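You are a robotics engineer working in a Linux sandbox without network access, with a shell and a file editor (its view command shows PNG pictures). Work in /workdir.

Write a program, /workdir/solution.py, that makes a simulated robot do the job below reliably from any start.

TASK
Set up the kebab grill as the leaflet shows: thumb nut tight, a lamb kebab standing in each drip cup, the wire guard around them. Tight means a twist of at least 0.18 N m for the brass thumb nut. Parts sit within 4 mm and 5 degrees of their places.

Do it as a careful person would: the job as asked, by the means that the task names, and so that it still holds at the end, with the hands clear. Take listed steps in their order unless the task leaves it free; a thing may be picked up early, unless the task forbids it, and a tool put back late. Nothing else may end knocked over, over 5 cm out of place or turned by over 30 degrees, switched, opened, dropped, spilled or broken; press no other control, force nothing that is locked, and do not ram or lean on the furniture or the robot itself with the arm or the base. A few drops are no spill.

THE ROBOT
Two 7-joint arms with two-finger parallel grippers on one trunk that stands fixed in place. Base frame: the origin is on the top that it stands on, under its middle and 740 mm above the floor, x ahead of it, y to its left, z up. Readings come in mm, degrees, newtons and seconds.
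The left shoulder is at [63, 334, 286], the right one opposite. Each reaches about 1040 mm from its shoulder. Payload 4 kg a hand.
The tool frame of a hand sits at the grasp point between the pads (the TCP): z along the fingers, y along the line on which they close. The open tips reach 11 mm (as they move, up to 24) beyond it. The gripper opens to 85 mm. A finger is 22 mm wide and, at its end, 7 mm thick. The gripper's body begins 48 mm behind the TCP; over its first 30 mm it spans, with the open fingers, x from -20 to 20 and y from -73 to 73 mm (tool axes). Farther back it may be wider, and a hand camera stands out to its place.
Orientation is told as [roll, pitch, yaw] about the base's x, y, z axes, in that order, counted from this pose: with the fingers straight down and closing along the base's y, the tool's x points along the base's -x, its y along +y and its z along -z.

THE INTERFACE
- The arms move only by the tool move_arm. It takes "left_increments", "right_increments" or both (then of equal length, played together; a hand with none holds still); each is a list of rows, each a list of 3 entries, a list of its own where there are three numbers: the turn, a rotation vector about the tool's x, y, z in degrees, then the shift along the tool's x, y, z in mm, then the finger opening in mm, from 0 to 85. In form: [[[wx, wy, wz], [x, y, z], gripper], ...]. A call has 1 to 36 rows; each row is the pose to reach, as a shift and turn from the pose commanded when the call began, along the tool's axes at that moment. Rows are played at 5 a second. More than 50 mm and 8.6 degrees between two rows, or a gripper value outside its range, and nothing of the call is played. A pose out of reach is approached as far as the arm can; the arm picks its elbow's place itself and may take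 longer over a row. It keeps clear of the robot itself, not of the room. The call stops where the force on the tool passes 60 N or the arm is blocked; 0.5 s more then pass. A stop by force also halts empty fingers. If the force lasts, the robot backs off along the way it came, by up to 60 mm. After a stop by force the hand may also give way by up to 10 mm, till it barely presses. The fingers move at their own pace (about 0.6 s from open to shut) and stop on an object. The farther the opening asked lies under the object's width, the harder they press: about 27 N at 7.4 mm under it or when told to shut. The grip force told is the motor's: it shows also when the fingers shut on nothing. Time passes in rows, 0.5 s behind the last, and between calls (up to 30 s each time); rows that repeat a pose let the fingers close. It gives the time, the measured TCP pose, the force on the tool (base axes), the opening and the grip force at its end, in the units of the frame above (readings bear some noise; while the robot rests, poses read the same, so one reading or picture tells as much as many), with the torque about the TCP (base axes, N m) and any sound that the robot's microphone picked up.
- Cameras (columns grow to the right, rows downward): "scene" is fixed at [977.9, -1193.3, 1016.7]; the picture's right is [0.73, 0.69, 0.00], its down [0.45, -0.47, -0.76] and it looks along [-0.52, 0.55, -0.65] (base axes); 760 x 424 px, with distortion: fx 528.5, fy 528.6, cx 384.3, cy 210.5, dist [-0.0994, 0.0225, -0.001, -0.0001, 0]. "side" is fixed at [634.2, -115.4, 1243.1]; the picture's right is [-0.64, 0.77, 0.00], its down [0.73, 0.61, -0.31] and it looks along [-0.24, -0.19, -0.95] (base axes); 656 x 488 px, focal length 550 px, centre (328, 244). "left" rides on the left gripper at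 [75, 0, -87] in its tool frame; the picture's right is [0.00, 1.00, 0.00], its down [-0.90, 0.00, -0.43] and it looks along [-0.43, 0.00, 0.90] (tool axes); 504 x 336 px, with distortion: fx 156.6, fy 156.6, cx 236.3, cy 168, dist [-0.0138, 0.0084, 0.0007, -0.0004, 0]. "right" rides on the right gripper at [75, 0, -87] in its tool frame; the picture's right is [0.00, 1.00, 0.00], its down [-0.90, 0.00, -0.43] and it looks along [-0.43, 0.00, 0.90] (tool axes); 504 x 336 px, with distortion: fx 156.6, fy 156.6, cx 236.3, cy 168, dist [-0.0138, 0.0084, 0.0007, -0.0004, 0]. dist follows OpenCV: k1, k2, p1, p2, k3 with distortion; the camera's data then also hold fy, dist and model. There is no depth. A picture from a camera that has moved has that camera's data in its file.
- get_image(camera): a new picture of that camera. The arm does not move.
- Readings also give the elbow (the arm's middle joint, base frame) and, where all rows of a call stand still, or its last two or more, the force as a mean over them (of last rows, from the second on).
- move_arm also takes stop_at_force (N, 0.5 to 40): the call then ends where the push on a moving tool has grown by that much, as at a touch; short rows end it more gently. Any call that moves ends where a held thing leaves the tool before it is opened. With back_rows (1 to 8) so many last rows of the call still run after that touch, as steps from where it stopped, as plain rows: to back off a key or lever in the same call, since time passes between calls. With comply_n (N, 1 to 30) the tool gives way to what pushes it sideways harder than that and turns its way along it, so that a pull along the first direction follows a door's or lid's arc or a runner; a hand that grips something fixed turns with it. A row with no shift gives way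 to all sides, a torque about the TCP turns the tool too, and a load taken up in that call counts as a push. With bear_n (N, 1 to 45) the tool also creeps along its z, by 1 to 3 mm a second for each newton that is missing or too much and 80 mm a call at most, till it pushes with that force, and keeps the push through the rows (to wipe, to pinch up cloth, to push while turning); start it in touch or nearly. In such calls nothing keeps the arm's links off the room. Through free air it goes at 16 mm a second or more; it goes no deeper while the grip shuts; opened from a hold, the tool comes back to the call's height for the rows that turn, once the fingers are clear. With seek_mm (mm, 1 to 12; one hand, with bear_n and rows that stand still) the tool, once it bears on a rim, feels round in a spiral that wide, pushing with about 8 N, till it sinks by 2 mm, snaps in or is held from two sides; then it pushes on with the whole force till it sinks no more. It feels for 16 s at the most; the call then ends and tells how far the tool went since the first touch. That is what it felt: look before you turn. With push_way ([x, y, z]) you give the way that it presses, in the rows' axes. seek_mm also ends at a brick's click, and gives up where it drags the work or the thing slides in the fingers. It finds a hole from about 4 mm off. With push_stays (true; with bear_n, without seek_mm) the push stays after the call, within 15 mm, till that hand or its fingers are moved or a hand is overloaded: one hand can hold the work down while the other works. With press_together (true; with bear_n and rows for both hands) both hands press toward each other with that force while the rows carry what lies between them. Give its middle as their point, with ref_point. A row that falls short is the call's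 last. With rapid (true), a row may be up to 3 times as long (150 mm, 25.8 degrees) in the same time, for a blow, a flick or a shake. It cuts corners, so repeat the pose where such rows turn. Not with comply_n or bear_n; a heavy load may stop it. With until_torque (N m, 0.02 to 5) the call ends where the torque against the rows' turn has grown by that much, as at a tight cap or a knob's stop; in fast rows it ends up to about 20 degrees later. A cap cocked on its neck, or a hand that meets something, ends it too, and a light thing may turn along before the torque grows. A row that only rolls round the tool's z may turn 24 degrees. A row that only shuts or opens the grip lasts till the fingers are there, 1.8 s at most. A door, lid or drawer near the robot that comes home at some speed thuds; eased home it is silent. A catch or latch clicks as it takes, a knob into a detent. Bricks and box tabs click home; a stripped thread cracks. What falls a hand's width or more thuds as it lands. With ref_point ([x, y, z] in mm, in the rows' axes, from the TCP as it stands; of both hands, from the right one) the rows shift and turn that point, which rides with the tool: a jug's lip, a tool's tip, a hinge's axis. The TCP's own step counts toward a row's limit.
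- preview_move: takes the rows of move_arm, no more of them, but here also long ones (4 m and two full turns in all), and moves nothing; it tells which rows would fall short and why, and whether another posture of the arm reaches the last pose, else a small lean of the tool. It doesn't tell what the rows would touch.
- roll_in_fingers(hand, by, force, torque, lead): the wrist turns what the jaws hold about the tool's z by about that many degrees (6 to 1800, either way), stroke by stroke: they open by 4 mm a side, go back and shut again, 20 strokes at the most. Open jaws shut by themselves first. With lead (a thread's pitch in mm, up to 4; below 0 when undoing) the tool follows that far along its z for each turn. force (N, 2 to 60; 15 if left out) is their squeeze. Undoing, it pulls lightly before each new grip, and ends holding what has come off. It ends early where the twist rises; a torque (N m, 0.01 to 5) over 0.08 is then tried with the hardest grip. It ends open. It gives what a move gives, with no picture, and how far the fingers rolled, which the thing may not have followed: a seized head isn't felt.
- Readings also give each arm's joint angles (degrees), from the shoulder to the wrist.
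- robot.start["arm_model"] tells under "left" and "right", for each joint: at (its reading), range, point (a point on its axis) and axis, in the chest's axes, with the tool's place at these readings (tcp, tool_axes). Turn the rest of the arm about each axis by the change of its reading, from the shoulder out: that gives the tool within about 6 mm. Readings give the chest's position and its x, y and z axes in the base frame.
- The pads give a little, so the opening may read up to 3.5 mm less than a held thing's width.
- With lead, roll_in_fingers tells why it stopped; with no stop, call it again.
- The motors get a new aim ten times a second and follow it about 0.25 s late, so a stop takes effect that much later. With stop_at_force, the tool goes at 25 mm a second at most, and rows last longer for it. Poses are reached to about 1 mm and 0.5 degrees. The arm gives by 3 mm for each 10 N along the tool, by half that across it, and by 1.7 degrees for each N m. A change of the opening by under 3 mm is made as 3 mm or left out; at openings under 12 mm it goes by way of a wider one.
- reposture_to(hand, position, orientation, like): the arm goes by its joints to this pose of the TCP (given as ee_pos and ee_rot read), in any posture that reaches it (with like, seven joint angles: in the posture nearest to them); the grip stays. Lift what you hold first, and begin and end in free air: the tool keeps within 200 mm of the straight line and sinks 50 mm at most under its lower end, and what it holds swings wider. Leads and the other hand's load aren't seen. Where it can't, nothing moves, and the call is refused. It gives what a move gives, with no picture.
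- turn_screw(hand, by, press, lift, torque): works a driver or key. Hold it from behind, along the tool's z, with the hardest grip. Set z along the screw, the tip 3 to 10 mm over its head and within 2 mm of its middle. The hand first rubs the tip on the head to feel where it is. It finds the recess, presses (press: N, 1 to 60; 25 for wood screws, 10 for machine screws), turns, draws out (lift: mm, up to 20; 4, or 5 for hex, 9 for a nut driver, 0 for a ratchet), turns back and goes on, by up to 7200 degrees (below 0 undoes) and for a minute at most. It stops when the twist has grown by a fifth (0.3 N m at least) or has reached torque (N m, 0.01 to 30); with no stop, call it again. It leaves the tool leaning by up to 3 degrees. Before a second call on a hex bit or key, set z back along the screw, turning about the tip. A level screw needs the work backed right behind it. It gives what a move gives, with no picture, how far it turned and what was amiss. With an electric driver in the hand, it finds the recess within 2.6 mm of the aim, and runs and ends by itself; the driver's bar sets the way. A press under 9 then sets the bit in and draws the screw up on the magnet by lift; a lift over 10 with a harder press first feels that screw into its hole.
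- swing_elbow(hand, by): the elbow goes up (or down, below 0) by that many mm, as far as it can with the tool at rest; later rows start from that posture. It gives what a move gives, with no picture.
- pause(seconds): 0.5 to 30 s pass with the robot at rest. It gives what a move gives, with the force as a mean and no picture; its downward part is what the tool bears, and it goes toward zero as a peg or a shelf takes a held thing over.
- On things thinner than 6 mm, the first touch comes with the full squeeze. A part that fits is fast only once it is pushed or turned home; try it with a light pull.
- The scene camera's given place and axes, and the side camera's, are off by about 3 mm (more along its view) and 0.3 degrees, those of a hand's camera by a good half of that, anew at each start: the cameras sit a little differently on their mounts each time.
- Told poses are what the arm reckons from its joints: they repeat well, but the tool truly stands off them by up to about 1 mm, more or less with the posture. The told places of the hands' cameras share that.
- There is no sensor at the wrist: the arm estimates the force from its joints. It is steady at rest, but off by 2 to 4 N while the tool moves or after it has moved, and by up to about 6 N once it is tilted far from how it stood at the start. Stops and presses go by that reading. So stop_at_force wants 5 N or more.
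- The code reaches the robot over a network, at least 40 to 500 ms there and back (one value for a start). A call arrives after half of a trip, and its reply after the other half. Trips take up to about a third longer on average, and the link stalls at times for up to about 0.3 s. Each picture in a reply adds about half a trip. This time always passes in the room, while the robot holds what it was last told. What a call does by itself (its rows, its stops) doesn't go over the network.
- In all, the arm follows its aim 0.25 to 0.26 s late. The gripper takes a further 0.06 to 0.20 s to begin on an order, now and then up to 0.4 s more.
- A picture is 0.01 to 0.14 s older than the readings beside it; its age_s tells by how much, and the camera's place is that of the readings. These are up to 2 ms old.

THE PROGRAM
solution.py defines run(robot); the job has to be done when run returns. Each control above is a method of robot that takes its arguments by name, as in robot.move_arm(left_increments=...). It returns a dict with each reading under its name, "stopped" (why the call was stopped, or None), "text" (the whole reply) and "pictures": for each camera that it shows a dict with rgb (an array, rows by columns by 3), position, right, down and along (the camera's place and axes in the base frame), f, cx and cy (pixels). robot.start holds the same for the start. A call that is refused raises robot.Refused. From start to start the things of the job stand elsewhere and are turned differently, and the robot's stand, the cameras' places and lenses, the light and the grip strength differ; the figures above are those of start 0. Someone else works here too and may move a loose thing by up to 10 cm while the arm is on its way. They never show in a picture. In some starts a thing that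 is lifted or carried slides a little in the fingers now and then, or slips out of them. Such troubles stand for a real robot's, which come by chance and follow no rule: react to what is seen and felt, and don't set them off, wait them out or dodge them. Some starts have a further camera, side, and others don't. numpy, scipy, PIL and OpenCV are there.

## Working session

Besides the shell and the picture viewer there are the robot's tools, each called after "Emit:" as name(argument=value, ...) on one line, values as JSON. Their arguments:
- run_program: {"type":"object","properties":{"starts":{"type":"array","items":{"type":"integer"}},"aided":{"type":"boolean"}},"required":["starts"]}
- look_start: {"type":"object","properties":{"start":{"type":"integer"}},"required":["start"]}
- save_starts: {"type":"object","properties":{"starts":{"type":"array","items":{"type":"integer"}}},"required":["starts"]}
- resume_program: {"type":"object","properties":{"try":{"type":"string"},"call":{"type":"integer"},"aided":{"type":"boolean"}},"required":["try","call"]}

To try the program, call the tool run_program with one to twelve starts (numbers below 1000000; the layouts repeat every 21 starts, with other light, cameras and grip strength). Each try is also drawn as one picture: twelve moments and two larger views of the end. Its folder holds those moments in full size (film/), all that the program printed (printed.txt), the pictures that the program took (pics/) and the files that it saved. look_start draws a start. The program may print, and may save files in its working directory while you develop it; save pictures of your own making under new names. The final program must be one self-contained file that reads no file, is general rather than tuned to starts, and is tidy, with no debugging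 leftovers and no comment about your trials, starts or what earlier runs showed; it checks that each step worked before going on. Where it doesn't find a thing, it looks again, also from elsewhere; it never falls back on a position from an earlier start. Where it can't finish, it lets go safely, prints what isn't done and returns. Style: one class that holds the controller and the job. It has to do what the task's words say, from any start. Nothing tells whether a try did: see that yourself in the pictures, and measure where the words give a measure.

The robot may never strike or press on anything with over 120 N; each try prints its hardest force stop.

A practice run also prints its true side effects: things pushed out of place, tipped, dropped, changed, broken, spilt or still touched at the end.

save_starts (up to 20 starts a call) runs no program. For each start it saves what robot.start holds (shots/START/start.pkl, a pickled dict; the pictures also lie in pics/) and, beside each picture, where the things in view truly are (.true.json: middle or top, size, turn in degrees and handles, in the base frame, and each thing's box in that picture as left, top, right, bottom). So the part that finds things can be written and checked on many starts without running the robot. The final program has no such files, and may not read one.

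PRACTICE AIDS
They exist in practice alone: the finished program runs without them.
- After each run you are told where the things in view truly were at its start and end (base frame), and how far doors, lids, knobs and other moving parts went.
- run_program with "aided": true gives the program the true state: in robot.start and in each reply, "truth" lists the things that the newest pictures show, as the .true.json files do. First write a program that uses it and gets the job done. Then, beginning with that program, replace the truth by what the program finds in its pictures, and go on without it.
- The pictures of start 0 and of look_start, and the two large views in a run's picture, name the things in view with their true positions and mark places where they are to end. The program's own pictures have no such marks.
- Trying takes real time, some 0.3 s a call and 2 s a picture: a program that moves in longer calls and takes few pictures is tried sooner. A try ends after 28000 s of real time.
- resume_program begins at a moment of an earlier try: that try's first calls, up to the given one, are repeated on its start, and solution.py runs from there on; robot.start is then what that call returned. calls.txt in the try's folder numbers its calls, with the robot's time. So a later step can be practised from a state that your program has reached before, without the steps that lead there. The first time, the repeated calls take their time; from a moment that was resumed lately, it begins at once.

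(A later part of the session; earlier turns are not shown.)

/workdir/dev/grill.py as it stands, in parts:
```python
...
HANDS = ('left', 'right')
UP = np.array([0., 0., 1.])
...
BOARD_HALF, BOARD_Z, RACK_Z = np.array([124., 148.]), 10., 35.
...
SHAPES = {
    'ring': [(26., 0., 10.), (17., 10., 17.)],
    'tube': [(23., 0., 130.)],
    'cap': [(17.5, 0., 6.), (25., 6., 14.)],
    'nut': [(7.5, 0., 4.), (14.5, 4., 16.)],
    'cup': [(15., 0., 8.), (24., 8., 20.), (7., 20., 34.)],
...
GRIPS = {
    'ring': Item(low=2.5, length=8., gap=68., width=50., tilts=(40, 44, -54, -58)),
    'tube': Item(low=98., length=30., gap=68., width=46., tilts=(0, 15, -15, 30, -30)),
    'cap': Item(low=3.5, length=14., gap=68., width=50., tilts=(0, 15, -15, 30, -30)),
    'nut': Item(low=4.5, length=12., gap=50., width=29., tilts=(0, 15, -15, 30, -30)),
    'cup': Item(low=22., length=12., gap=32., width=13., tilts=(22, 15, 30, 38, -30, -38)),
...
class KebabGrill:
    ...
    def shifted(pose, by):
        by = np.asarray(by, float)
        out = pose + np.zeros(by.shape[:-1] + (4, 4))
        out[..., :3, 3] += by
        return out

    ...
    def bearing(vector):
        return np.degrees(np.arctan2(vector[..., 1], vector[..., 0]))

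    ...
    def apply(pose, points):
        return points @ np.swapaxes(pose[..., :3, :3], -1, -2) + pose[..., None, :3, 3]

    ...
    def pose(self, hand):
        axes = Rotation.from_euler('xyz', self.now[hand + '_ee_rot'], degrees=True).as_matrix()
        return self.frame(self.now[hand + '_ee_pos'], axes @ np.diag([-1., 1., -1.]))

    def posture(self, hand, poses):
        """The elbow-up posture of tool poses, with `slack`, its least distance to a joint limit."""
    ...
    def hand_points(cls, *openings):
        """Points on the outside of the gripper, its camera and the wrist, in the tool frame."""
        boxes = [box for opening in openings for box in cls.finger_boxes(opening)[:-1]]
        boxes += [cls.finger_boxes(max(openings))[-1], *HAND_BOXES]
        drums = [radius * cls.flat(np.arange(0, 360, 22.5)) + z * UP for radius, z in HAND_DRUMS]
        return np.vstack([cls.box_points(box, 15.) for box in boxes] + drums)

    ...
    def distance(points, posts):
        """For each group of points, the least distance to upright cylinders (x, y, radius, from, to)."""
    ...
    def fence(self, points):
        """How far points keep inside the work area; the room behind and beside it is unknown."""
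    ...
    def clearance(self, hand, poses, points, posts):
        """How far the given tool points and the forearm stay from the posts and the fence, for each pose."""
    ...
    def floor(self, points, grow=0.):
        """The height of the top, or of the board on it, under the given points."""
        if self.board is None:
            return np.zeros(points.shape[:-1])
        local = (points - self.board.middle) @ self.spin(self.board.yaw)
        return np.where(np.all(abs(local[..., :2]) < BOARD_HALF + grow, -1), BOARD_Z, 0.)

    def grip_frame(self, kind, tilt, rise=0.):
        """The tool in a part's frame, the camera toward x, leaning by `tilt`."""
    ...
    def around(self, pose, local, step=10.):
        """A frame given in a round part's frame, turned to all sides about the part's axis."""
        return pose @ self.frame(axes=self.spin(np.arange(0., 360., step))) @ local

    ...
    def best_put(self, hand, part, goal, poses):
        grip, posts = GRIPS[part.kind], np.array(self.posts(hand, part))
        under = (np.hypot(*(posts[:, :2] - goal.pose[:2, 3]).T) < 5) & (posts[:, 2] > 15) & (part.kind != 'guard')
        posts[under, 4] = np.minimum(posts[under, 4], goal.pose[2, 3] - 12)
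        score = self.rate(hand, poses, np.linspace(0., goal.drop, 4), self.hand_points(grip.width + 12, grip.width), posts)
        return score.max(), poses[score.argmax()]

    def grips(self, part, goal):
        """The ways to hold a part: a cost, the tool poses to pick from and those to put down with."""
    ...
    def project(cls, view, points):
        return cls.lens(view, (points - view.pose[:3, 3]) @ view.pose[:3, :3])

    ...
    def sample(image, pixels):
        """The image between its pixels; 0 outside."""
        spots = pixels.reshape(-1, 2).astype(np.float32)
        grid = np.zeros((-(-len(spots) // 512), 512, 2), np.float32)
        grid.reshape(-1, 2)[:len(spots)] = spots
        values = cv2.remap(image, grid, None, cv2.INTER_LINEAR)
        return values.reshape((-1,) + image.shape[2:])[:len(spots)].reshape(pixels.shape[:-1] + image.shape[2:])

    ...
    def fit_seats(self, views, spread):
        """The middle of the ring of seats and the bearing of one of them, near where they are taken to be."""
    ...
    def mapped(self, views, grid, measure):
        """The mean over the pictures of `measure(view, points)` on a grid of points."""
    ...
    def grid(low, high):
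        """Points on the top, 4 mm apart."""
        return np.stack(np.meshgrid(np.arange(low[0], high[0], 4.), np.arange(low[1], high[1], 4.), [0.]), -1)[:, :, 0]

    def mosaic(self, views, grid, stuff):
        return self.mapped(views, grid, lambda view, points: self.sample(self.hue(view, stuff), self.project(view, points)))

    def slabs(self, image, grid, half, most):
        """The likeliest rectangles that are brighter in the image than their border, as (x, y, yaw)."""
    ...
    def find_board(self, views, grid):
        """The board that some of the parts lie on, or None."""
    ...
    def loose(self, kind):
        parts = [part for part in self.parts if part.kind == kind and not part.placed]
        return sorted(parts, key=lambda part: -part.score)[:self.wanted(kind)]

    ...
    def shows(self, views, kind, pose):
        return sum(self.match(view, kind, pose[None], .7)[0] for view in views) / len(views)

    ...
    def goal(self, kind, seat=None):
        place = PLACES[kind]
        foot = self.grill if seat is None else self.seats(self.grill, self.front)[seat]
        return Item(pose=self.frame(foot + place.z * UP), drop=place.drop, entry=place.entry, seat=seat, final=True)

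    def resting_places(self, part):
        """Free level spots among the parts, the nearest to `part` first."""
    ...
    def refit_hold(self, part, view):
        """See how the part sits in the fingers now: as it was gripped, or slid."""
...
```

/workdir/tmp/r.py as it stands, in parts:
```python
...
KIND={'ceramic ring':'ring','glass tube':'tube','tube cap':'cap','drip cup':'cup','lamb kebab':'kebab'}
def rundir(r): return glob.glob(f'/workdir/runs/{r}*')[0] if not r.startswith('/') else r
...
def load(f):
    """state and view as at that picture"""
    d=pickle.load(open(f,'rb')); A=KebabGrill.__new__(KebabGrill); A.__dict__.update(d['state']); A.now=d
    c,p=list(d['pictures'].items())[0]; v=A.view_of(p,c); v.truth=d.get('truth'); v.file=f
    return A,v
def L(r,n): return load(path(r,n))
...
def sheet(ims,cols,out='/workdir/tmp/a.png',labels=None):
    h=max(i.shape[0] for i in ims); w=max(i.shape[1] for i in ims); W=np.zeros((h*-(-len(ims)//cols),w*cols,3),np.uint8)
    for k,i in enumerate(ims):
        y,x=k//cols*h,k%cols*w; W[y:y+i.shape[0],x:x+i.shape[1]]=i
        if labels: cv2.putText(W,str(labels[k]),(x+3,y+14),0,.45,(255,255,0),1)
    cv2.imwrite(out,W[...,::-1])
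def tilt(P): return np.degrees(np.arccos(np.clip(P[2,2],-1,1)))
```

```bash
cd /workdir && cat > tmp/t30.py <<'E'
from r import *
rows=[]
for run in sys.argv[1:]:
  for d in sorted(glob.glob(f'/workdir/runs/{run}_start*')):
    last=0
    for f in sorted(glob.glob(d+'/*_insert_*.pkl')):
        n=int(f.split('/')[-1][:3]); first=n!=last+1; last=n
        if not first: continue
        A,v=load(f); p=A.load[v.camera]
        if p.kind in('nut','guard','kebab'): continue
        H=SHAPES[p.kind][-1][2]; pre=v.tool@p.hold
        T=[t for t in v.truth if KIND.get(t['name'])==p.kind and np.linalg.norm(t['centre']-(pre[:3,3]+pre[:3,2]*H/2))<15]
        B=[t for t in v.truth if 'base' in t['name']]
        if not T or not B: continue
        A.refit_hold(p,v); post=v.tool@p.hold
        g,fr,sh=A.fit_seats([v],[2.,2.,1.]); ge=g-np.array(B[0]['centre'])*[1,1,0]
        side=v.tool[:3,1]; R=np.array([np.cross(side,UP),side,UP]); R[0]*=np.sign(R[0]@v.tool[:3,0])
        e=lambda P:R@(P[:3,3]+P[:3,2]*H/2-T[0]['centre'])
        lean=np.degrees(np.arcsin(v.tool[2,0]))
        print(d[-7:],n,p.kind,v.camera[0],'lean %3.0f'%-lean,'pre',e(pre),'post',e(post),'grill',R@ge,'tilt',T[0]['tilt'],'%.0f'%tilt(post),'op',A.now[v.camera+'_opening'],'sc %.2f'%A.shows([v],p.kind,post))
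E
cd tmp; python t30.py 023
```

```text
_start0 28 ring r lean  44 pre [-0.2 -0.3 -0.2] post [-0.7 -0.3 -0.2] grill [ 0.4 -0.3  0. ] tilt 0 0 op 50.5 sc 0.57
_start0 32 tube r lean  -0 pre [-1.6  0.1 -0.4] post [-1.  -0.5 -0.4] grill [0.3 0.2 0. ] tilt 1 0 op 44.7 sc 0.56
_start0 40 cap r lean  30 pre [-0.5  0.1  0.2] post [-1.5 -0.3  0.2] grill [-0.4 -0.6  0. ] tilt 0 0 op 49.6 sc 0.69
_start1 28 ring r lean  40 pre [ 0.6 -0.2  0.5] post [-0.8 -0.2 -0.7] grill [ 1.7 -0.8  0. ] tilt 0 1 op 50.8 sc 0.63
_start1 33 tube r lean  -0 pre [ 0.1 -1.   0. ] post [ 0.4 -1.   0. ] grill [ 0.6 -1.5  0. ] tilt 0 0 op 45.6 sc 0.62
_start1 37 cap r lean  15 pre [ 0.8 -0.3  0. ] post [0.4 0.8 0. ] grill [1.4 0.6 0. ] tilt 0 0 op 50.0 sc 0.73
_start1 49 cup r lean  38 pre [ 0.4  0.6 -1.1] post [-5.7  0.4 -5. ] grill [1.7 0.2 0. ] tilt 0 1 op 12.1 sc 0.37
_start1 55 cup r lean  38 pre [ 1.1  0.7 -0.9] post [-0.3  0.8 -0.9] grill [ 2.1 -0.1  0. ] tilt 0 0 op 13.9 sc 0.29
_start1 60 cup r lean  38 pre [ 0.5  1.1 -0.3] post [ 1.1  0.7 -0.3] grill [ 2.4 -0.2  0. ] tilt 0 0 op 12.1 sc 0.29
_start1 65 cup l lean -38 pre [-0.5 -0.4  0.5] post [ 0.3 -0.6  0.5] grill [-0.1  0.1  0. ] tilt 0 0 op 13.6 sc 0.37
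_start1 70 cup l lean -38 pre [-0.9  0.   0.2] post [-0.2 -0.5  0.2] grill [-0.1 -0.1  0. ] tilt 0 0 op 12.1 sc 0.36
_start1 75 cup l lean -37 pre [-0.8 -0.   0.1] post [-0.2 -0.2  0.1] grill [-0.3  0.1  0. ] tilt 0 0 op 12.1 sc 0.29
_start1 80 cup l lean -38 pre [-1.   0.4 -0.7] post [ 0.1 -0.1 -0.7] grill [-0.2 -0.1  0. ] tilt 1 0 op 12.1 sc 0.32
_start1 85 cup l lean -38 pre [-1.   0.4  0.4] post [ 0.1 -0.   0.4] grill [-0.1 -0.1  0. ] tilt 0 0 op 12.1 sc 0.30
start12 24 ring l lean  40 pre [ 1.8 -0.2 -0.1] post [ 0.6 -1.  -0.1] grill [ 1.9 -1.5  0. ] tilt 0 0 op 50.8 sc 0.65
start12 28 tube r lean -65 pre [-0.4  1.5 -3.3] post [ 0.2  0.4 -3.3] grill [-1.9 -0.9  0. ] tilt 180 0 op 44.1 sc 0.45
start12 31 tube l lean  15 pre [ -0.7  -0.8 -10.6] post [-3.2 -1.7 -1.5] grill [ 1.4 -1.3  0. ] tilt 179 1 op 45.6 sc 0.52
start12 36 cap l lean  30 pre [-0.1 -0.8 -1.2] post [-3.5 -1.2 -1.2] grill [ 1.4 -1.7  0. ] tilt 3 0 op 49.1 sc 0.71
start12 49 cup l lean  22 pre [-0.8 -0.8  0.2] post [ 0.8 -1.3  0.2] grill [ 2.6 -1.7  0. ] tilt 1 0 op 12.4 sc 0.43
start12 58 cup l lean  22 pre [ 1.3 -0.1  0. ] post [ 0.5 -0.2  0. ] grill [2.5 0.1 0. ] tilt 1 0 op 13.7 sc 0.40
start12 62 cup l lean  22 pre [1.9 0.1 0.7] post [-0.2  0.3  0.7] grill [-0.4  0.9  0. ] tilt 0 0 op 13.7 sc 0.43
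start12 66 cup l lean  21 pre [ 0.9  0.1 -0.7] post [-1.   0.1 -0.7] grill [1.9 1.3 0. ] tilt 1 0 op 13.7 sc 0.44
start12 79 cup l lean  38 pre [ 1.5  0.7 -0.2] post [-2.  -0.2 -0.2] grill [-1.  -0.4  0. ] tilt 1 0 op 14.1 sc 0.28
start12 83 cup l lean  39 pre [ 0.6 -0.7 -2. ] post [-6.8 -0.8 -1.8] grill [ 2.4 -1.   0. ] tilt 2 6 op 14.1 sc 0.34
_start2 28 ring r lean  40 pre [-0.3  0.3 -0.8] post [-2.5  0.4 -0.8] grill [0.5 0.5 0. ] tilt 1 0 op 49.9 sc 0.67
_start3 28 ring r lean  40 pre [-0.7 -0.2 -0.5] post [-1.5  0.7 -0.5] grill [0.2 1.1 0. ] tilt 0 0 op 51.4 sc 0.65
_start3 32 tube r lean  15 pre [-1.9  0.4 -0.1] post [-1.9  1.1 -0.1] grill [0.  1.1 0. ] tilt 0 0 op 44.8 sc 0.59
_start3 36 cap l lean  15 pre [-0.3  0.2  0.6] post [1.2 0.7 0.6] grill [0.8 0.1 0. ] tilt 0 0 op 49.6 sc 0.78
_start5 28 ring r lean  40 pre [-0.6 -0.1  0.5] post [-1.2 -0.5  0.5] grill [-0.2  0.3  0. ] tilt 0 0 op 49.9 sc 0.61
_start5 32 tube r lean  -0 pre [-0.4 -0.6  0.5] post [-1.2 -1.1  0.5] grill [-0.6 -0.1  0. ] tilt 0 0 op 45.6 sc 0.46
_start5 36 cap l lean  30 pre [1.7 0.  2.1] post [ 3.  -0.8  2.1] grill [ 0.5 -1.   0. ] tilt 2 0 op 49.9 sc 0.71
_start5 44 cup r lean  22 pre [0.6 0.4 0.2] post [ 1.6 -0.7  3.6] grill [ 0.8 -0.7  0. ] tilt 0 3 op 12.0 sc 0.30
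_start5 49 cup r lean  22 pre [-0.5 -0.5  0.5] post [-2.  -1.   0.5] grill [0.1 0.2 0. ] tilt 0 0 op 13.6 sc 0.44
_start5 58 cup l lean  38 pre [-0.4  0.4 -0.5] post [-5.4  0.4 -0.5] grill [-0.9 -0.1  0. ] tilt 0 0 op 14.1 sc 0.23
_start5 63 cup r lean  22 pre [-1.  -0.2  0.1] post [-1.9 -0.4  0.1] grill [-1.  0.  0.] tilt 0 0 op 12.5 sc 0.40
_start5 67 cup l lean  22 pre [1.5 0.  0.6] post [-0.8 -1.   0.6] grill [-0.1 -0.8  0. ] tilt 0 0 op 14.1 sc 0.34
_start5 71 cup l lean  30 pre [ 2.4 -0.7  1.7] post [ 1.6 -2.   1.7] grill [-0.  -0.2  0. ] tilt 2 0 op 12.5 sc 0.35
```

```bash
cd /workdir && cat > tmp/t31.py <<'E'
from r import *
def why(A,hand,poses,lifts,points,posts):
    way=A.shifted(poses[:,None],np.multiply.outer(lifts,UP)); sl=A.posture(hand,way).slack.min(axis=1)
    w=way.reshape(-1,4,4); P=A.apply(w,points)
    d=A.distance(P,posts).reshape(len(poses),-1).min(1); f=A.fence(P).reshape(len(poses),-1).min(1)
    c=A.clearance(hand,w,points,posts).reshape(len(poses),-1).min(1)
    low=A.apply(poses,points); fl=(low[...,2]-A.floor(low,3.)).min(1)
    m=np.min([sl,c-2,(fl-1)*5],axis=0); k=m.argmax()
    return f'[h{A.bearing(poses[k,:3,0]):4.0f} sl{sl[k]:4.0f} d{d[k]:3.0f} f{f[k]:3.0f} c{c[k]:3.0f} fl{fl[k]:3.0f}]'
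def explain(A,p,goal):
    g=GRIPS[p.kind]
    for cost,picks,puts in A.grips(p,goal):
        s=f'cost {cost:4.1f} lean {np.degrees(np.arcsin(-puts[0,2,0])):4.0f}'
        for h in HANDS:
            posts=np.array(A.posts(h,p)); s+=f' {h[0]} pick'+why(A,h,picks,[0.,20,45,75],A.hand_points(g.gap,g.width),posts)
            under=(np.hypot(*(posts[:,:2]-goal.pose[:2,3]).T)<5)&(posts[:,2]>15); posts[under,4]=np.minimum(posts[under,4],goal.pose[2,3]-12)
            s+=' put'+why(A,h,puts,np.linspace(0,goal.drop,4),A.hand_points(g.width+12,g.width),posts)
        print(s)
if __name__=='__main__':
    A,v=L('023_start2',30); [p for p in A.parts if p.kind=='ring'][0].placed=True; p=A.loose('tube')[0]; print(A.area, len(A.resting_places(p)))
    explain(A,p,A.resting_places(p)[0]); print(A.resting_places(p)[0].pose[:3,3])
    A,v=L('023_start3',37); p=A.loose('nut')[0]; print(A.area,len(A.resting_places(p))); explain(A,p,A.goal('nut'))
    A,v=L('023_start0',45); p=A.loose('cup')[0]; print(A.area,len(A.resting_places(p))); explain(A,p,A.goal('cup',4))
E
cd tmp; python t31.py | sed 's/  */ /g'
```

```text
(np.float64(100.0), np.float64(-850.0), np.float64(270.0)) 9
cost 0.0 lean 45 l pick[h-122 sl -89 d -6 f103 c-86 fl-11] put[h 100 sl -48 d 44 f208 c 8 fl 98] r pick[h -79 sl -8 d 9 f111 c 9 fl 3] put[h 40 sl 46 d 60 f240 c 60 fl 98]
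cost 1.0 lean -45 l pick[h 58 sl -89 d -6 f103 c-86 fl-11] put[h -80 sl -48 d 30 f208 c 8 fl 98] r pick[h 101 sl -8 d 9 f111 c 9 fl 3] put[h 20 sl 2 d 60 f 97 c 60 fl 98]
cost 0.8 lean 55 l pick[h-114 sl-109 d -5 f 94 c-92 fl-12] put[h 100 sl -30 d 54 f204 c 12 fl 87] r pick[h -82 sl 6 d 8 f109 c 8 fl 1] put[h 50 sl 46 d 53 f240 c 53 fl 87]
cost 1.8 lean -55 l pick[h 66 sl-109 d -5 f 94 c-92 fl-12] put[h -80 sl -30 d 47 f204 c 12 fl 98] r pick[h 98 sl 9 d 8 f109 c 8 fl 1] put[h-160 sl -0 d 60 f232 c 60 fl 98]
cost 1.6 lean 65 l pick[h-106 sl-133 d -3 f 87 c-73 fl-15] put[h 100 sl -17 d 30 f196 c 11 fl 63] r pick[h -89 sl -1 d 5 f108 c 5 fl 2] put[h 40 sl 33 d 33 f235 c 33 fl 63]
cost 2.6 lean -65 l pick[h 74 sl-133 d -3 f 87 c-73 fl-15] put[h -80 sl -17 d 51 f199 c 11 fl 98] r pick[h 91 sl -1 d 5 f108 c 5 fl 2] put[h 50 sl -2 d 60 f 76 c 60 fl 98]
[ 260. -690. 10.]
(np.float64(50.0), np.float64(-410.0), np.float64(710.0)) 7
cost 0.0 lean -0 l pick[h 130 sl -12 d 29 f283 c 29 fl -7] put[h 30 sl 29 d 12 f266 c 12 fl206] r pick[h 130 sl 8 d 29 f283 c 29 fl -7] put[h 30 sl 30 d 12 f266 c 12 fl206]
cost 2.5 lean -0 l pick[h 130 sl -12 d 31 f284 c 31 fl -4] put[h-170 sl 17 d 12 f225 c 12 fl208] r pick[h 130 sl 9 d 31 f284 c 31 fl -4] put[h-170 sl 17 d 12 f225 c 12 fl208]
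cost 1.2 lean 15 l pick[h -50 sl 23 d 9 f242 c-16 fl -6] put[h-160 sl 25 d 12 f182 c 12 fl206] r pick[h -50 sl 19 d 33 f242 c 33 fl -6] put[h-160 sl 20 d 12 f182 c 12 fl206]
cost 3.7 lean 15 l pick[h -50 sl 24 d 6 f244 c-14 fl -4] put[h-150 sl 29 d 12 f186 c 12 fl208] r pick[h -50 sl 19 d 31 f244 c 31 fl -4] put[h-150 sl 14 d 12 f186 c 12 fl208]
cost 2.2 lean -15 l pick[h 130 sl -12 d 9 f270 c-16 fl -6] put[h 20 sl 23 d 12 f199 c 12 fl206] r pick[h 130 sl 8 d 33 f270 c 33 fl -6] put[h 20 sl 26 d 12 f199 c 12 fl206]
cost 4.7 lean -15 l pick[h 130 sl -12 d 6 f272 c-14 fl -4] put[h 30 sl 19 d 12 f207 c 12 fl208] r pick[h 130 sl 8 d 31 f272 c 31 fl -4] put[h 30 sl 27 d 12 f207 c 12 fl208]
cost 2.4 lean 30 l pick[h -50 sl -12 d 10 f219 c-24 fl -6] put[h 10 sl 31 d 12 f284 c 12 fl206] r pick[h -50 sl 33 d 31 f219 c 31 fl -6] put[h 10 sl 16 d 12 f284 c 12 fl206]
cost 4.9 lean 30 l pick[h -30 sl -11 d 13 f250 c-17 fl -4] put[h-140 sl 24 d 12 f161 c 12 fl208] r pick[h -50 sl 33 d 30 f221 c 30 fl -4] put[h-140 sl 20 d 12 f161 c 12 fl208]
cost 3.4 lean -30 l pick[h 130 sl -12 d 10 f258 c-24 fl -6] put[h-120 sl 11 d 12 f271 c 12 fl206] r pick[h 130 sl -0 d 31 f258 c 31 fl -6] put[h 180 sl 11 d 12 f287 c 12 fl206]
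cost 5.9 lean -30 l pick[h 150 sl -11 d 13 f256 c-17 fl -4] put[h 20 sl 10 d 12 f148 c 12 fl208] r pick[h 130 sl -0 d 30 f259 c 30 fl -4] put[h 40 sl 24 d 12 f161 c 12 fl208]
(np.float64(100.0), np.float64(-820.0), np.float64(300.0)) 23
cost 0.0 lean 22 l pick[h 100 sl -95 d 23 f198 c 23 fl 21] put[h 130 sl 10 d -7 f105 c -7 fl 70] r pick[h -11 sl 44 d 45 f170 c 45 fl 21] put[h 30 sl 7 d-14 f157 c-14 fl 70]
cost 2.5 lean 22 l pick[h 100 sl -96 d 20 f198 c 20 fl 24] put[h 130 sl 10 d -9 f107 c -9 fl 72] r pick[h -11 sl 44 d 46 f171 c 46 fl 23] put[h 20 sl 7 d-14 f159 c-14 fl 72]
cost 0.6 lean 15 l pick[h 100 sl-113 d -4 f200 c -4 fl 21] put[h 130 sl 5 d -9 f115 c -9 fl 70] r pick[h -31 sl 39 d 43 f168 c 43 fl 21] put[h 0 sl -3 d-12 f166 c-12 fl 70]
cost 3.1 lean 15 l pick[h 100 sl-114 d -5 f199 c -5 fl 24] put[h -90 sl 2 d -8 f139 c -9 fl 72] r pick[h -40 sl 40 d 41 f159 c 41 fl 24] put[h 10 sl -2 d-10 f163 c-10 fl 72]
cost 0.6 lean 30 l pick[h 100 sl -75 d 32 f198 c 32 fl 21] put[h 120 sl 3 d -6 f109 c -6 fl 70] r pick[h -2 sl 39 d 40 f173 c 40 fl 21] put[h -70 sl -10 d -7 f151 c -7 fl 70]
cost 3.1 lean 30 l pick[h 100 sl -75 d 31 f199 c 31 fl 24] put[h 120 sl 3 d -7 f111 c -7 fl 72] r pick[h -2 sl 39 d 41 f174 c 41 fl 23] put[h -70 sl -10 d -7 f152 c -7 fl 72]
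cost 1.3 lean 38 l pick[h 100 sl -55 d 26 f199 c 26 fl 21] put[h 120 sl 2 d 1 f 94 c 1 fl 70] r pick[h-109 sl 31 d 33 f 81 c 33 fl 21] put[h -70 sl -3 d 2 f153 c 2 fl 70]
cost 3.8 lean 38 l pick[h 100 sl -55 d 26 f200 c 26 fl 24] put[h 120 sl 2 d 1 f 95 c 1 fl 72] r pick[h 8 sl 36 d 34 f181 c 34 fl 23] put[h -70 sl -3 d 2 f154 c 2 fl 72]
cost 1.6 lean -30 l pick[h -80 sl -75 d 32 f198 c 32 fl 21] put[h -60 sl 3 d -6 f119 c -6 fl 70] r pick[h 31 sl 4 d 35 f159 c 35 fl 21] put[h 110 sl -10 d -7 f151 c -7 fl 70]
cost 4.1 lean -30 l pick[h -80 sl -75 d 31 f199 c 31 fl 24] put[h -60 sl 3 d -7 f120 c -7 fl 72] r pick[h 31 sl 4 d 34 f160 c 34 fl 23] put[h 110 sl -10 d -7 f152 c -7 fl 72]
cost 2.3 lean -38 l pick[h -80 sl -55 d 32 f199 c 29 fl 21] put[h -60 sl 2 d 1 f113 c 1 fl 70] r pick[h 42 sl 0 d 33 f152 c 33 fl 21] put[h 120 sl -12 d-10 f156 c-10 fl 70]
cost 4.8 lean -38 l pick[h -80 sl -55 d 32 f200 c 31 fl 24] put[h -60 sl 2 d 1 f114 c 1 fl 72] r pick[h 42 sl 0 d 33 f153 c 33 fl 23] put[h 120 sl -12 d-10 f157 c-10 fl 72]
```

```bash
cd /workdir && cat > tmp/t32.py <<'E'
from r import *
A,v=L('023_start0',45); A.parts=[p for p in A.parts if p.placed]; G0=A.grill.copy(); base=[p.pose.copy() for p in A.parts]; A.fixtures=[]; A.front=0.
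TL=(22,30,38,46,54,-30,-38,-46,-54)
for G in [(245,-250),(295,-300),(243,-292),(195,150),(343,-292),(245,0),(245,200),(245,600),(244,-309),(245,-240)]:
    A.grill=np.array([*G,0.]); A.area=(G[0]-150,G[1]-560,G[1]+560)
    for p,b in zip(A.parts,base): p.pose=A.shifted(b,A.grill-G0)
    out=[]
    for k in range(7):
        goal=A.goal('cup',k); cup=Item(kind='cup',pose=goal.pose)
        sc={h:[A.best_put(h,cup,goal,A.around(goal.pose,A.grip_frame('cup',t)))[0] for t in TL] for h in HANDS}
        if max(max(s[:3]) for s in sc.values())<9: out.append(f' seat{k} '+' '.join(h[0]+str(np.round(np.maximum(s,-9)).astype(int)) for h,s in sc.items()))
    print(G,*out,sep='\n')
E
cd tmp; python t32.py | sed 's/  */ /g'; python - <<'E'
from r import *
ims=[]
for r in ('023_start3','023_start12','023_start5'):
    fs=sorted(glob.glob(rundir(r)+'/*_survey.pkl')); vs=[load(f)[1] for f in fs]; A=load(fs[-1])[0]
    g=A.grid(A.grill+[-260,-660,0],A.grill+[270,660,0]); im=A.mosaic(vs,g+10*UP,'pale')
    rgb=np.dstack([A.mapped(vs,g+10*UP,lambda v,p:A.sample(v.rgb[...,c].copy(),A.project(v,p))) for c in range(3)])
    print(A.slabs(im,g,BOARD_HALF,5),A.find_board(vs,g))
    ims+=[cv2.resize(rgb.clip(0,255).astype(np.uint8),None,fx=2,fy=2),cv2.resize(np.dstack([(im*127+128).astype(np.uint8)]*3),None,fx=2,fy=2)]
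sheet(ims,6)
E
```

```text
(245, -250)
 seat4 l[-9 -9 -1 -4 -9 -9 -1 -4 -9] r[-9 -9 -9 5 10 -9 -9 -9 -9]
(295, -300)
(243, -292)
 seat4 l[-9 -9 -9 -9 -9 -9 -9 -9 -9] r[-9 -9 1 6 11 -9 -9 -9 -9]
(195, 150)
(343, -292)
(245, 0)
(245, 200)
(245, 600)
(244, -309)
 seat4 l[-9 -9 -9 -9 -9 -9 -9 -9 -9] r[-9 -9 5 13 14 -9 -9 -9 -9]
(245, -240)
 seat4 l[-6 -6 0 3 -6 -6 0 2 -9] r[-9 -9 -9 5 9 -9 -9 -9 -9]
[array([ 307.6, -138.3,    0. ]), array([307.6,  57.7,   0. ]), array([307.6, -90.3,   0. ]), array([ 243.6, -138.3,    0. ]), array([307.6, -22.3,   0. ])] namespace(middle=array([ 307.1, -140.9,    0. ]), yaw=np.float64(0.21209229253489972), score=np.float32(0.47361365))
[array([362.6, -47.7,   0. ]), array([362.6,  -3.7,   0. ]), array([362.6, 508.3,   0. ]), array([362.6, 440.3,   0. ]), array([362.6, 104.3,   0. ])] namespace(middle=array([358.3, 512.8,   0. ]), yaw=np.float64(1.051465202917451), score=np.float32(0.2822558))
[array([ 293.2, -290.8,    0. ]), array([ 333.2, -262.8,   90. ]), array([ 357.2, -290.8,    0. ]), array([ 261.2, -290.8,    0. ]), array([373.2, -90.8,   0. ])] namespace(middle=array([ 294.3, -289.9,   -0. ]), yaw=np.float64(-0.07853922623415349), score=np.float32(0.6645867))
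```

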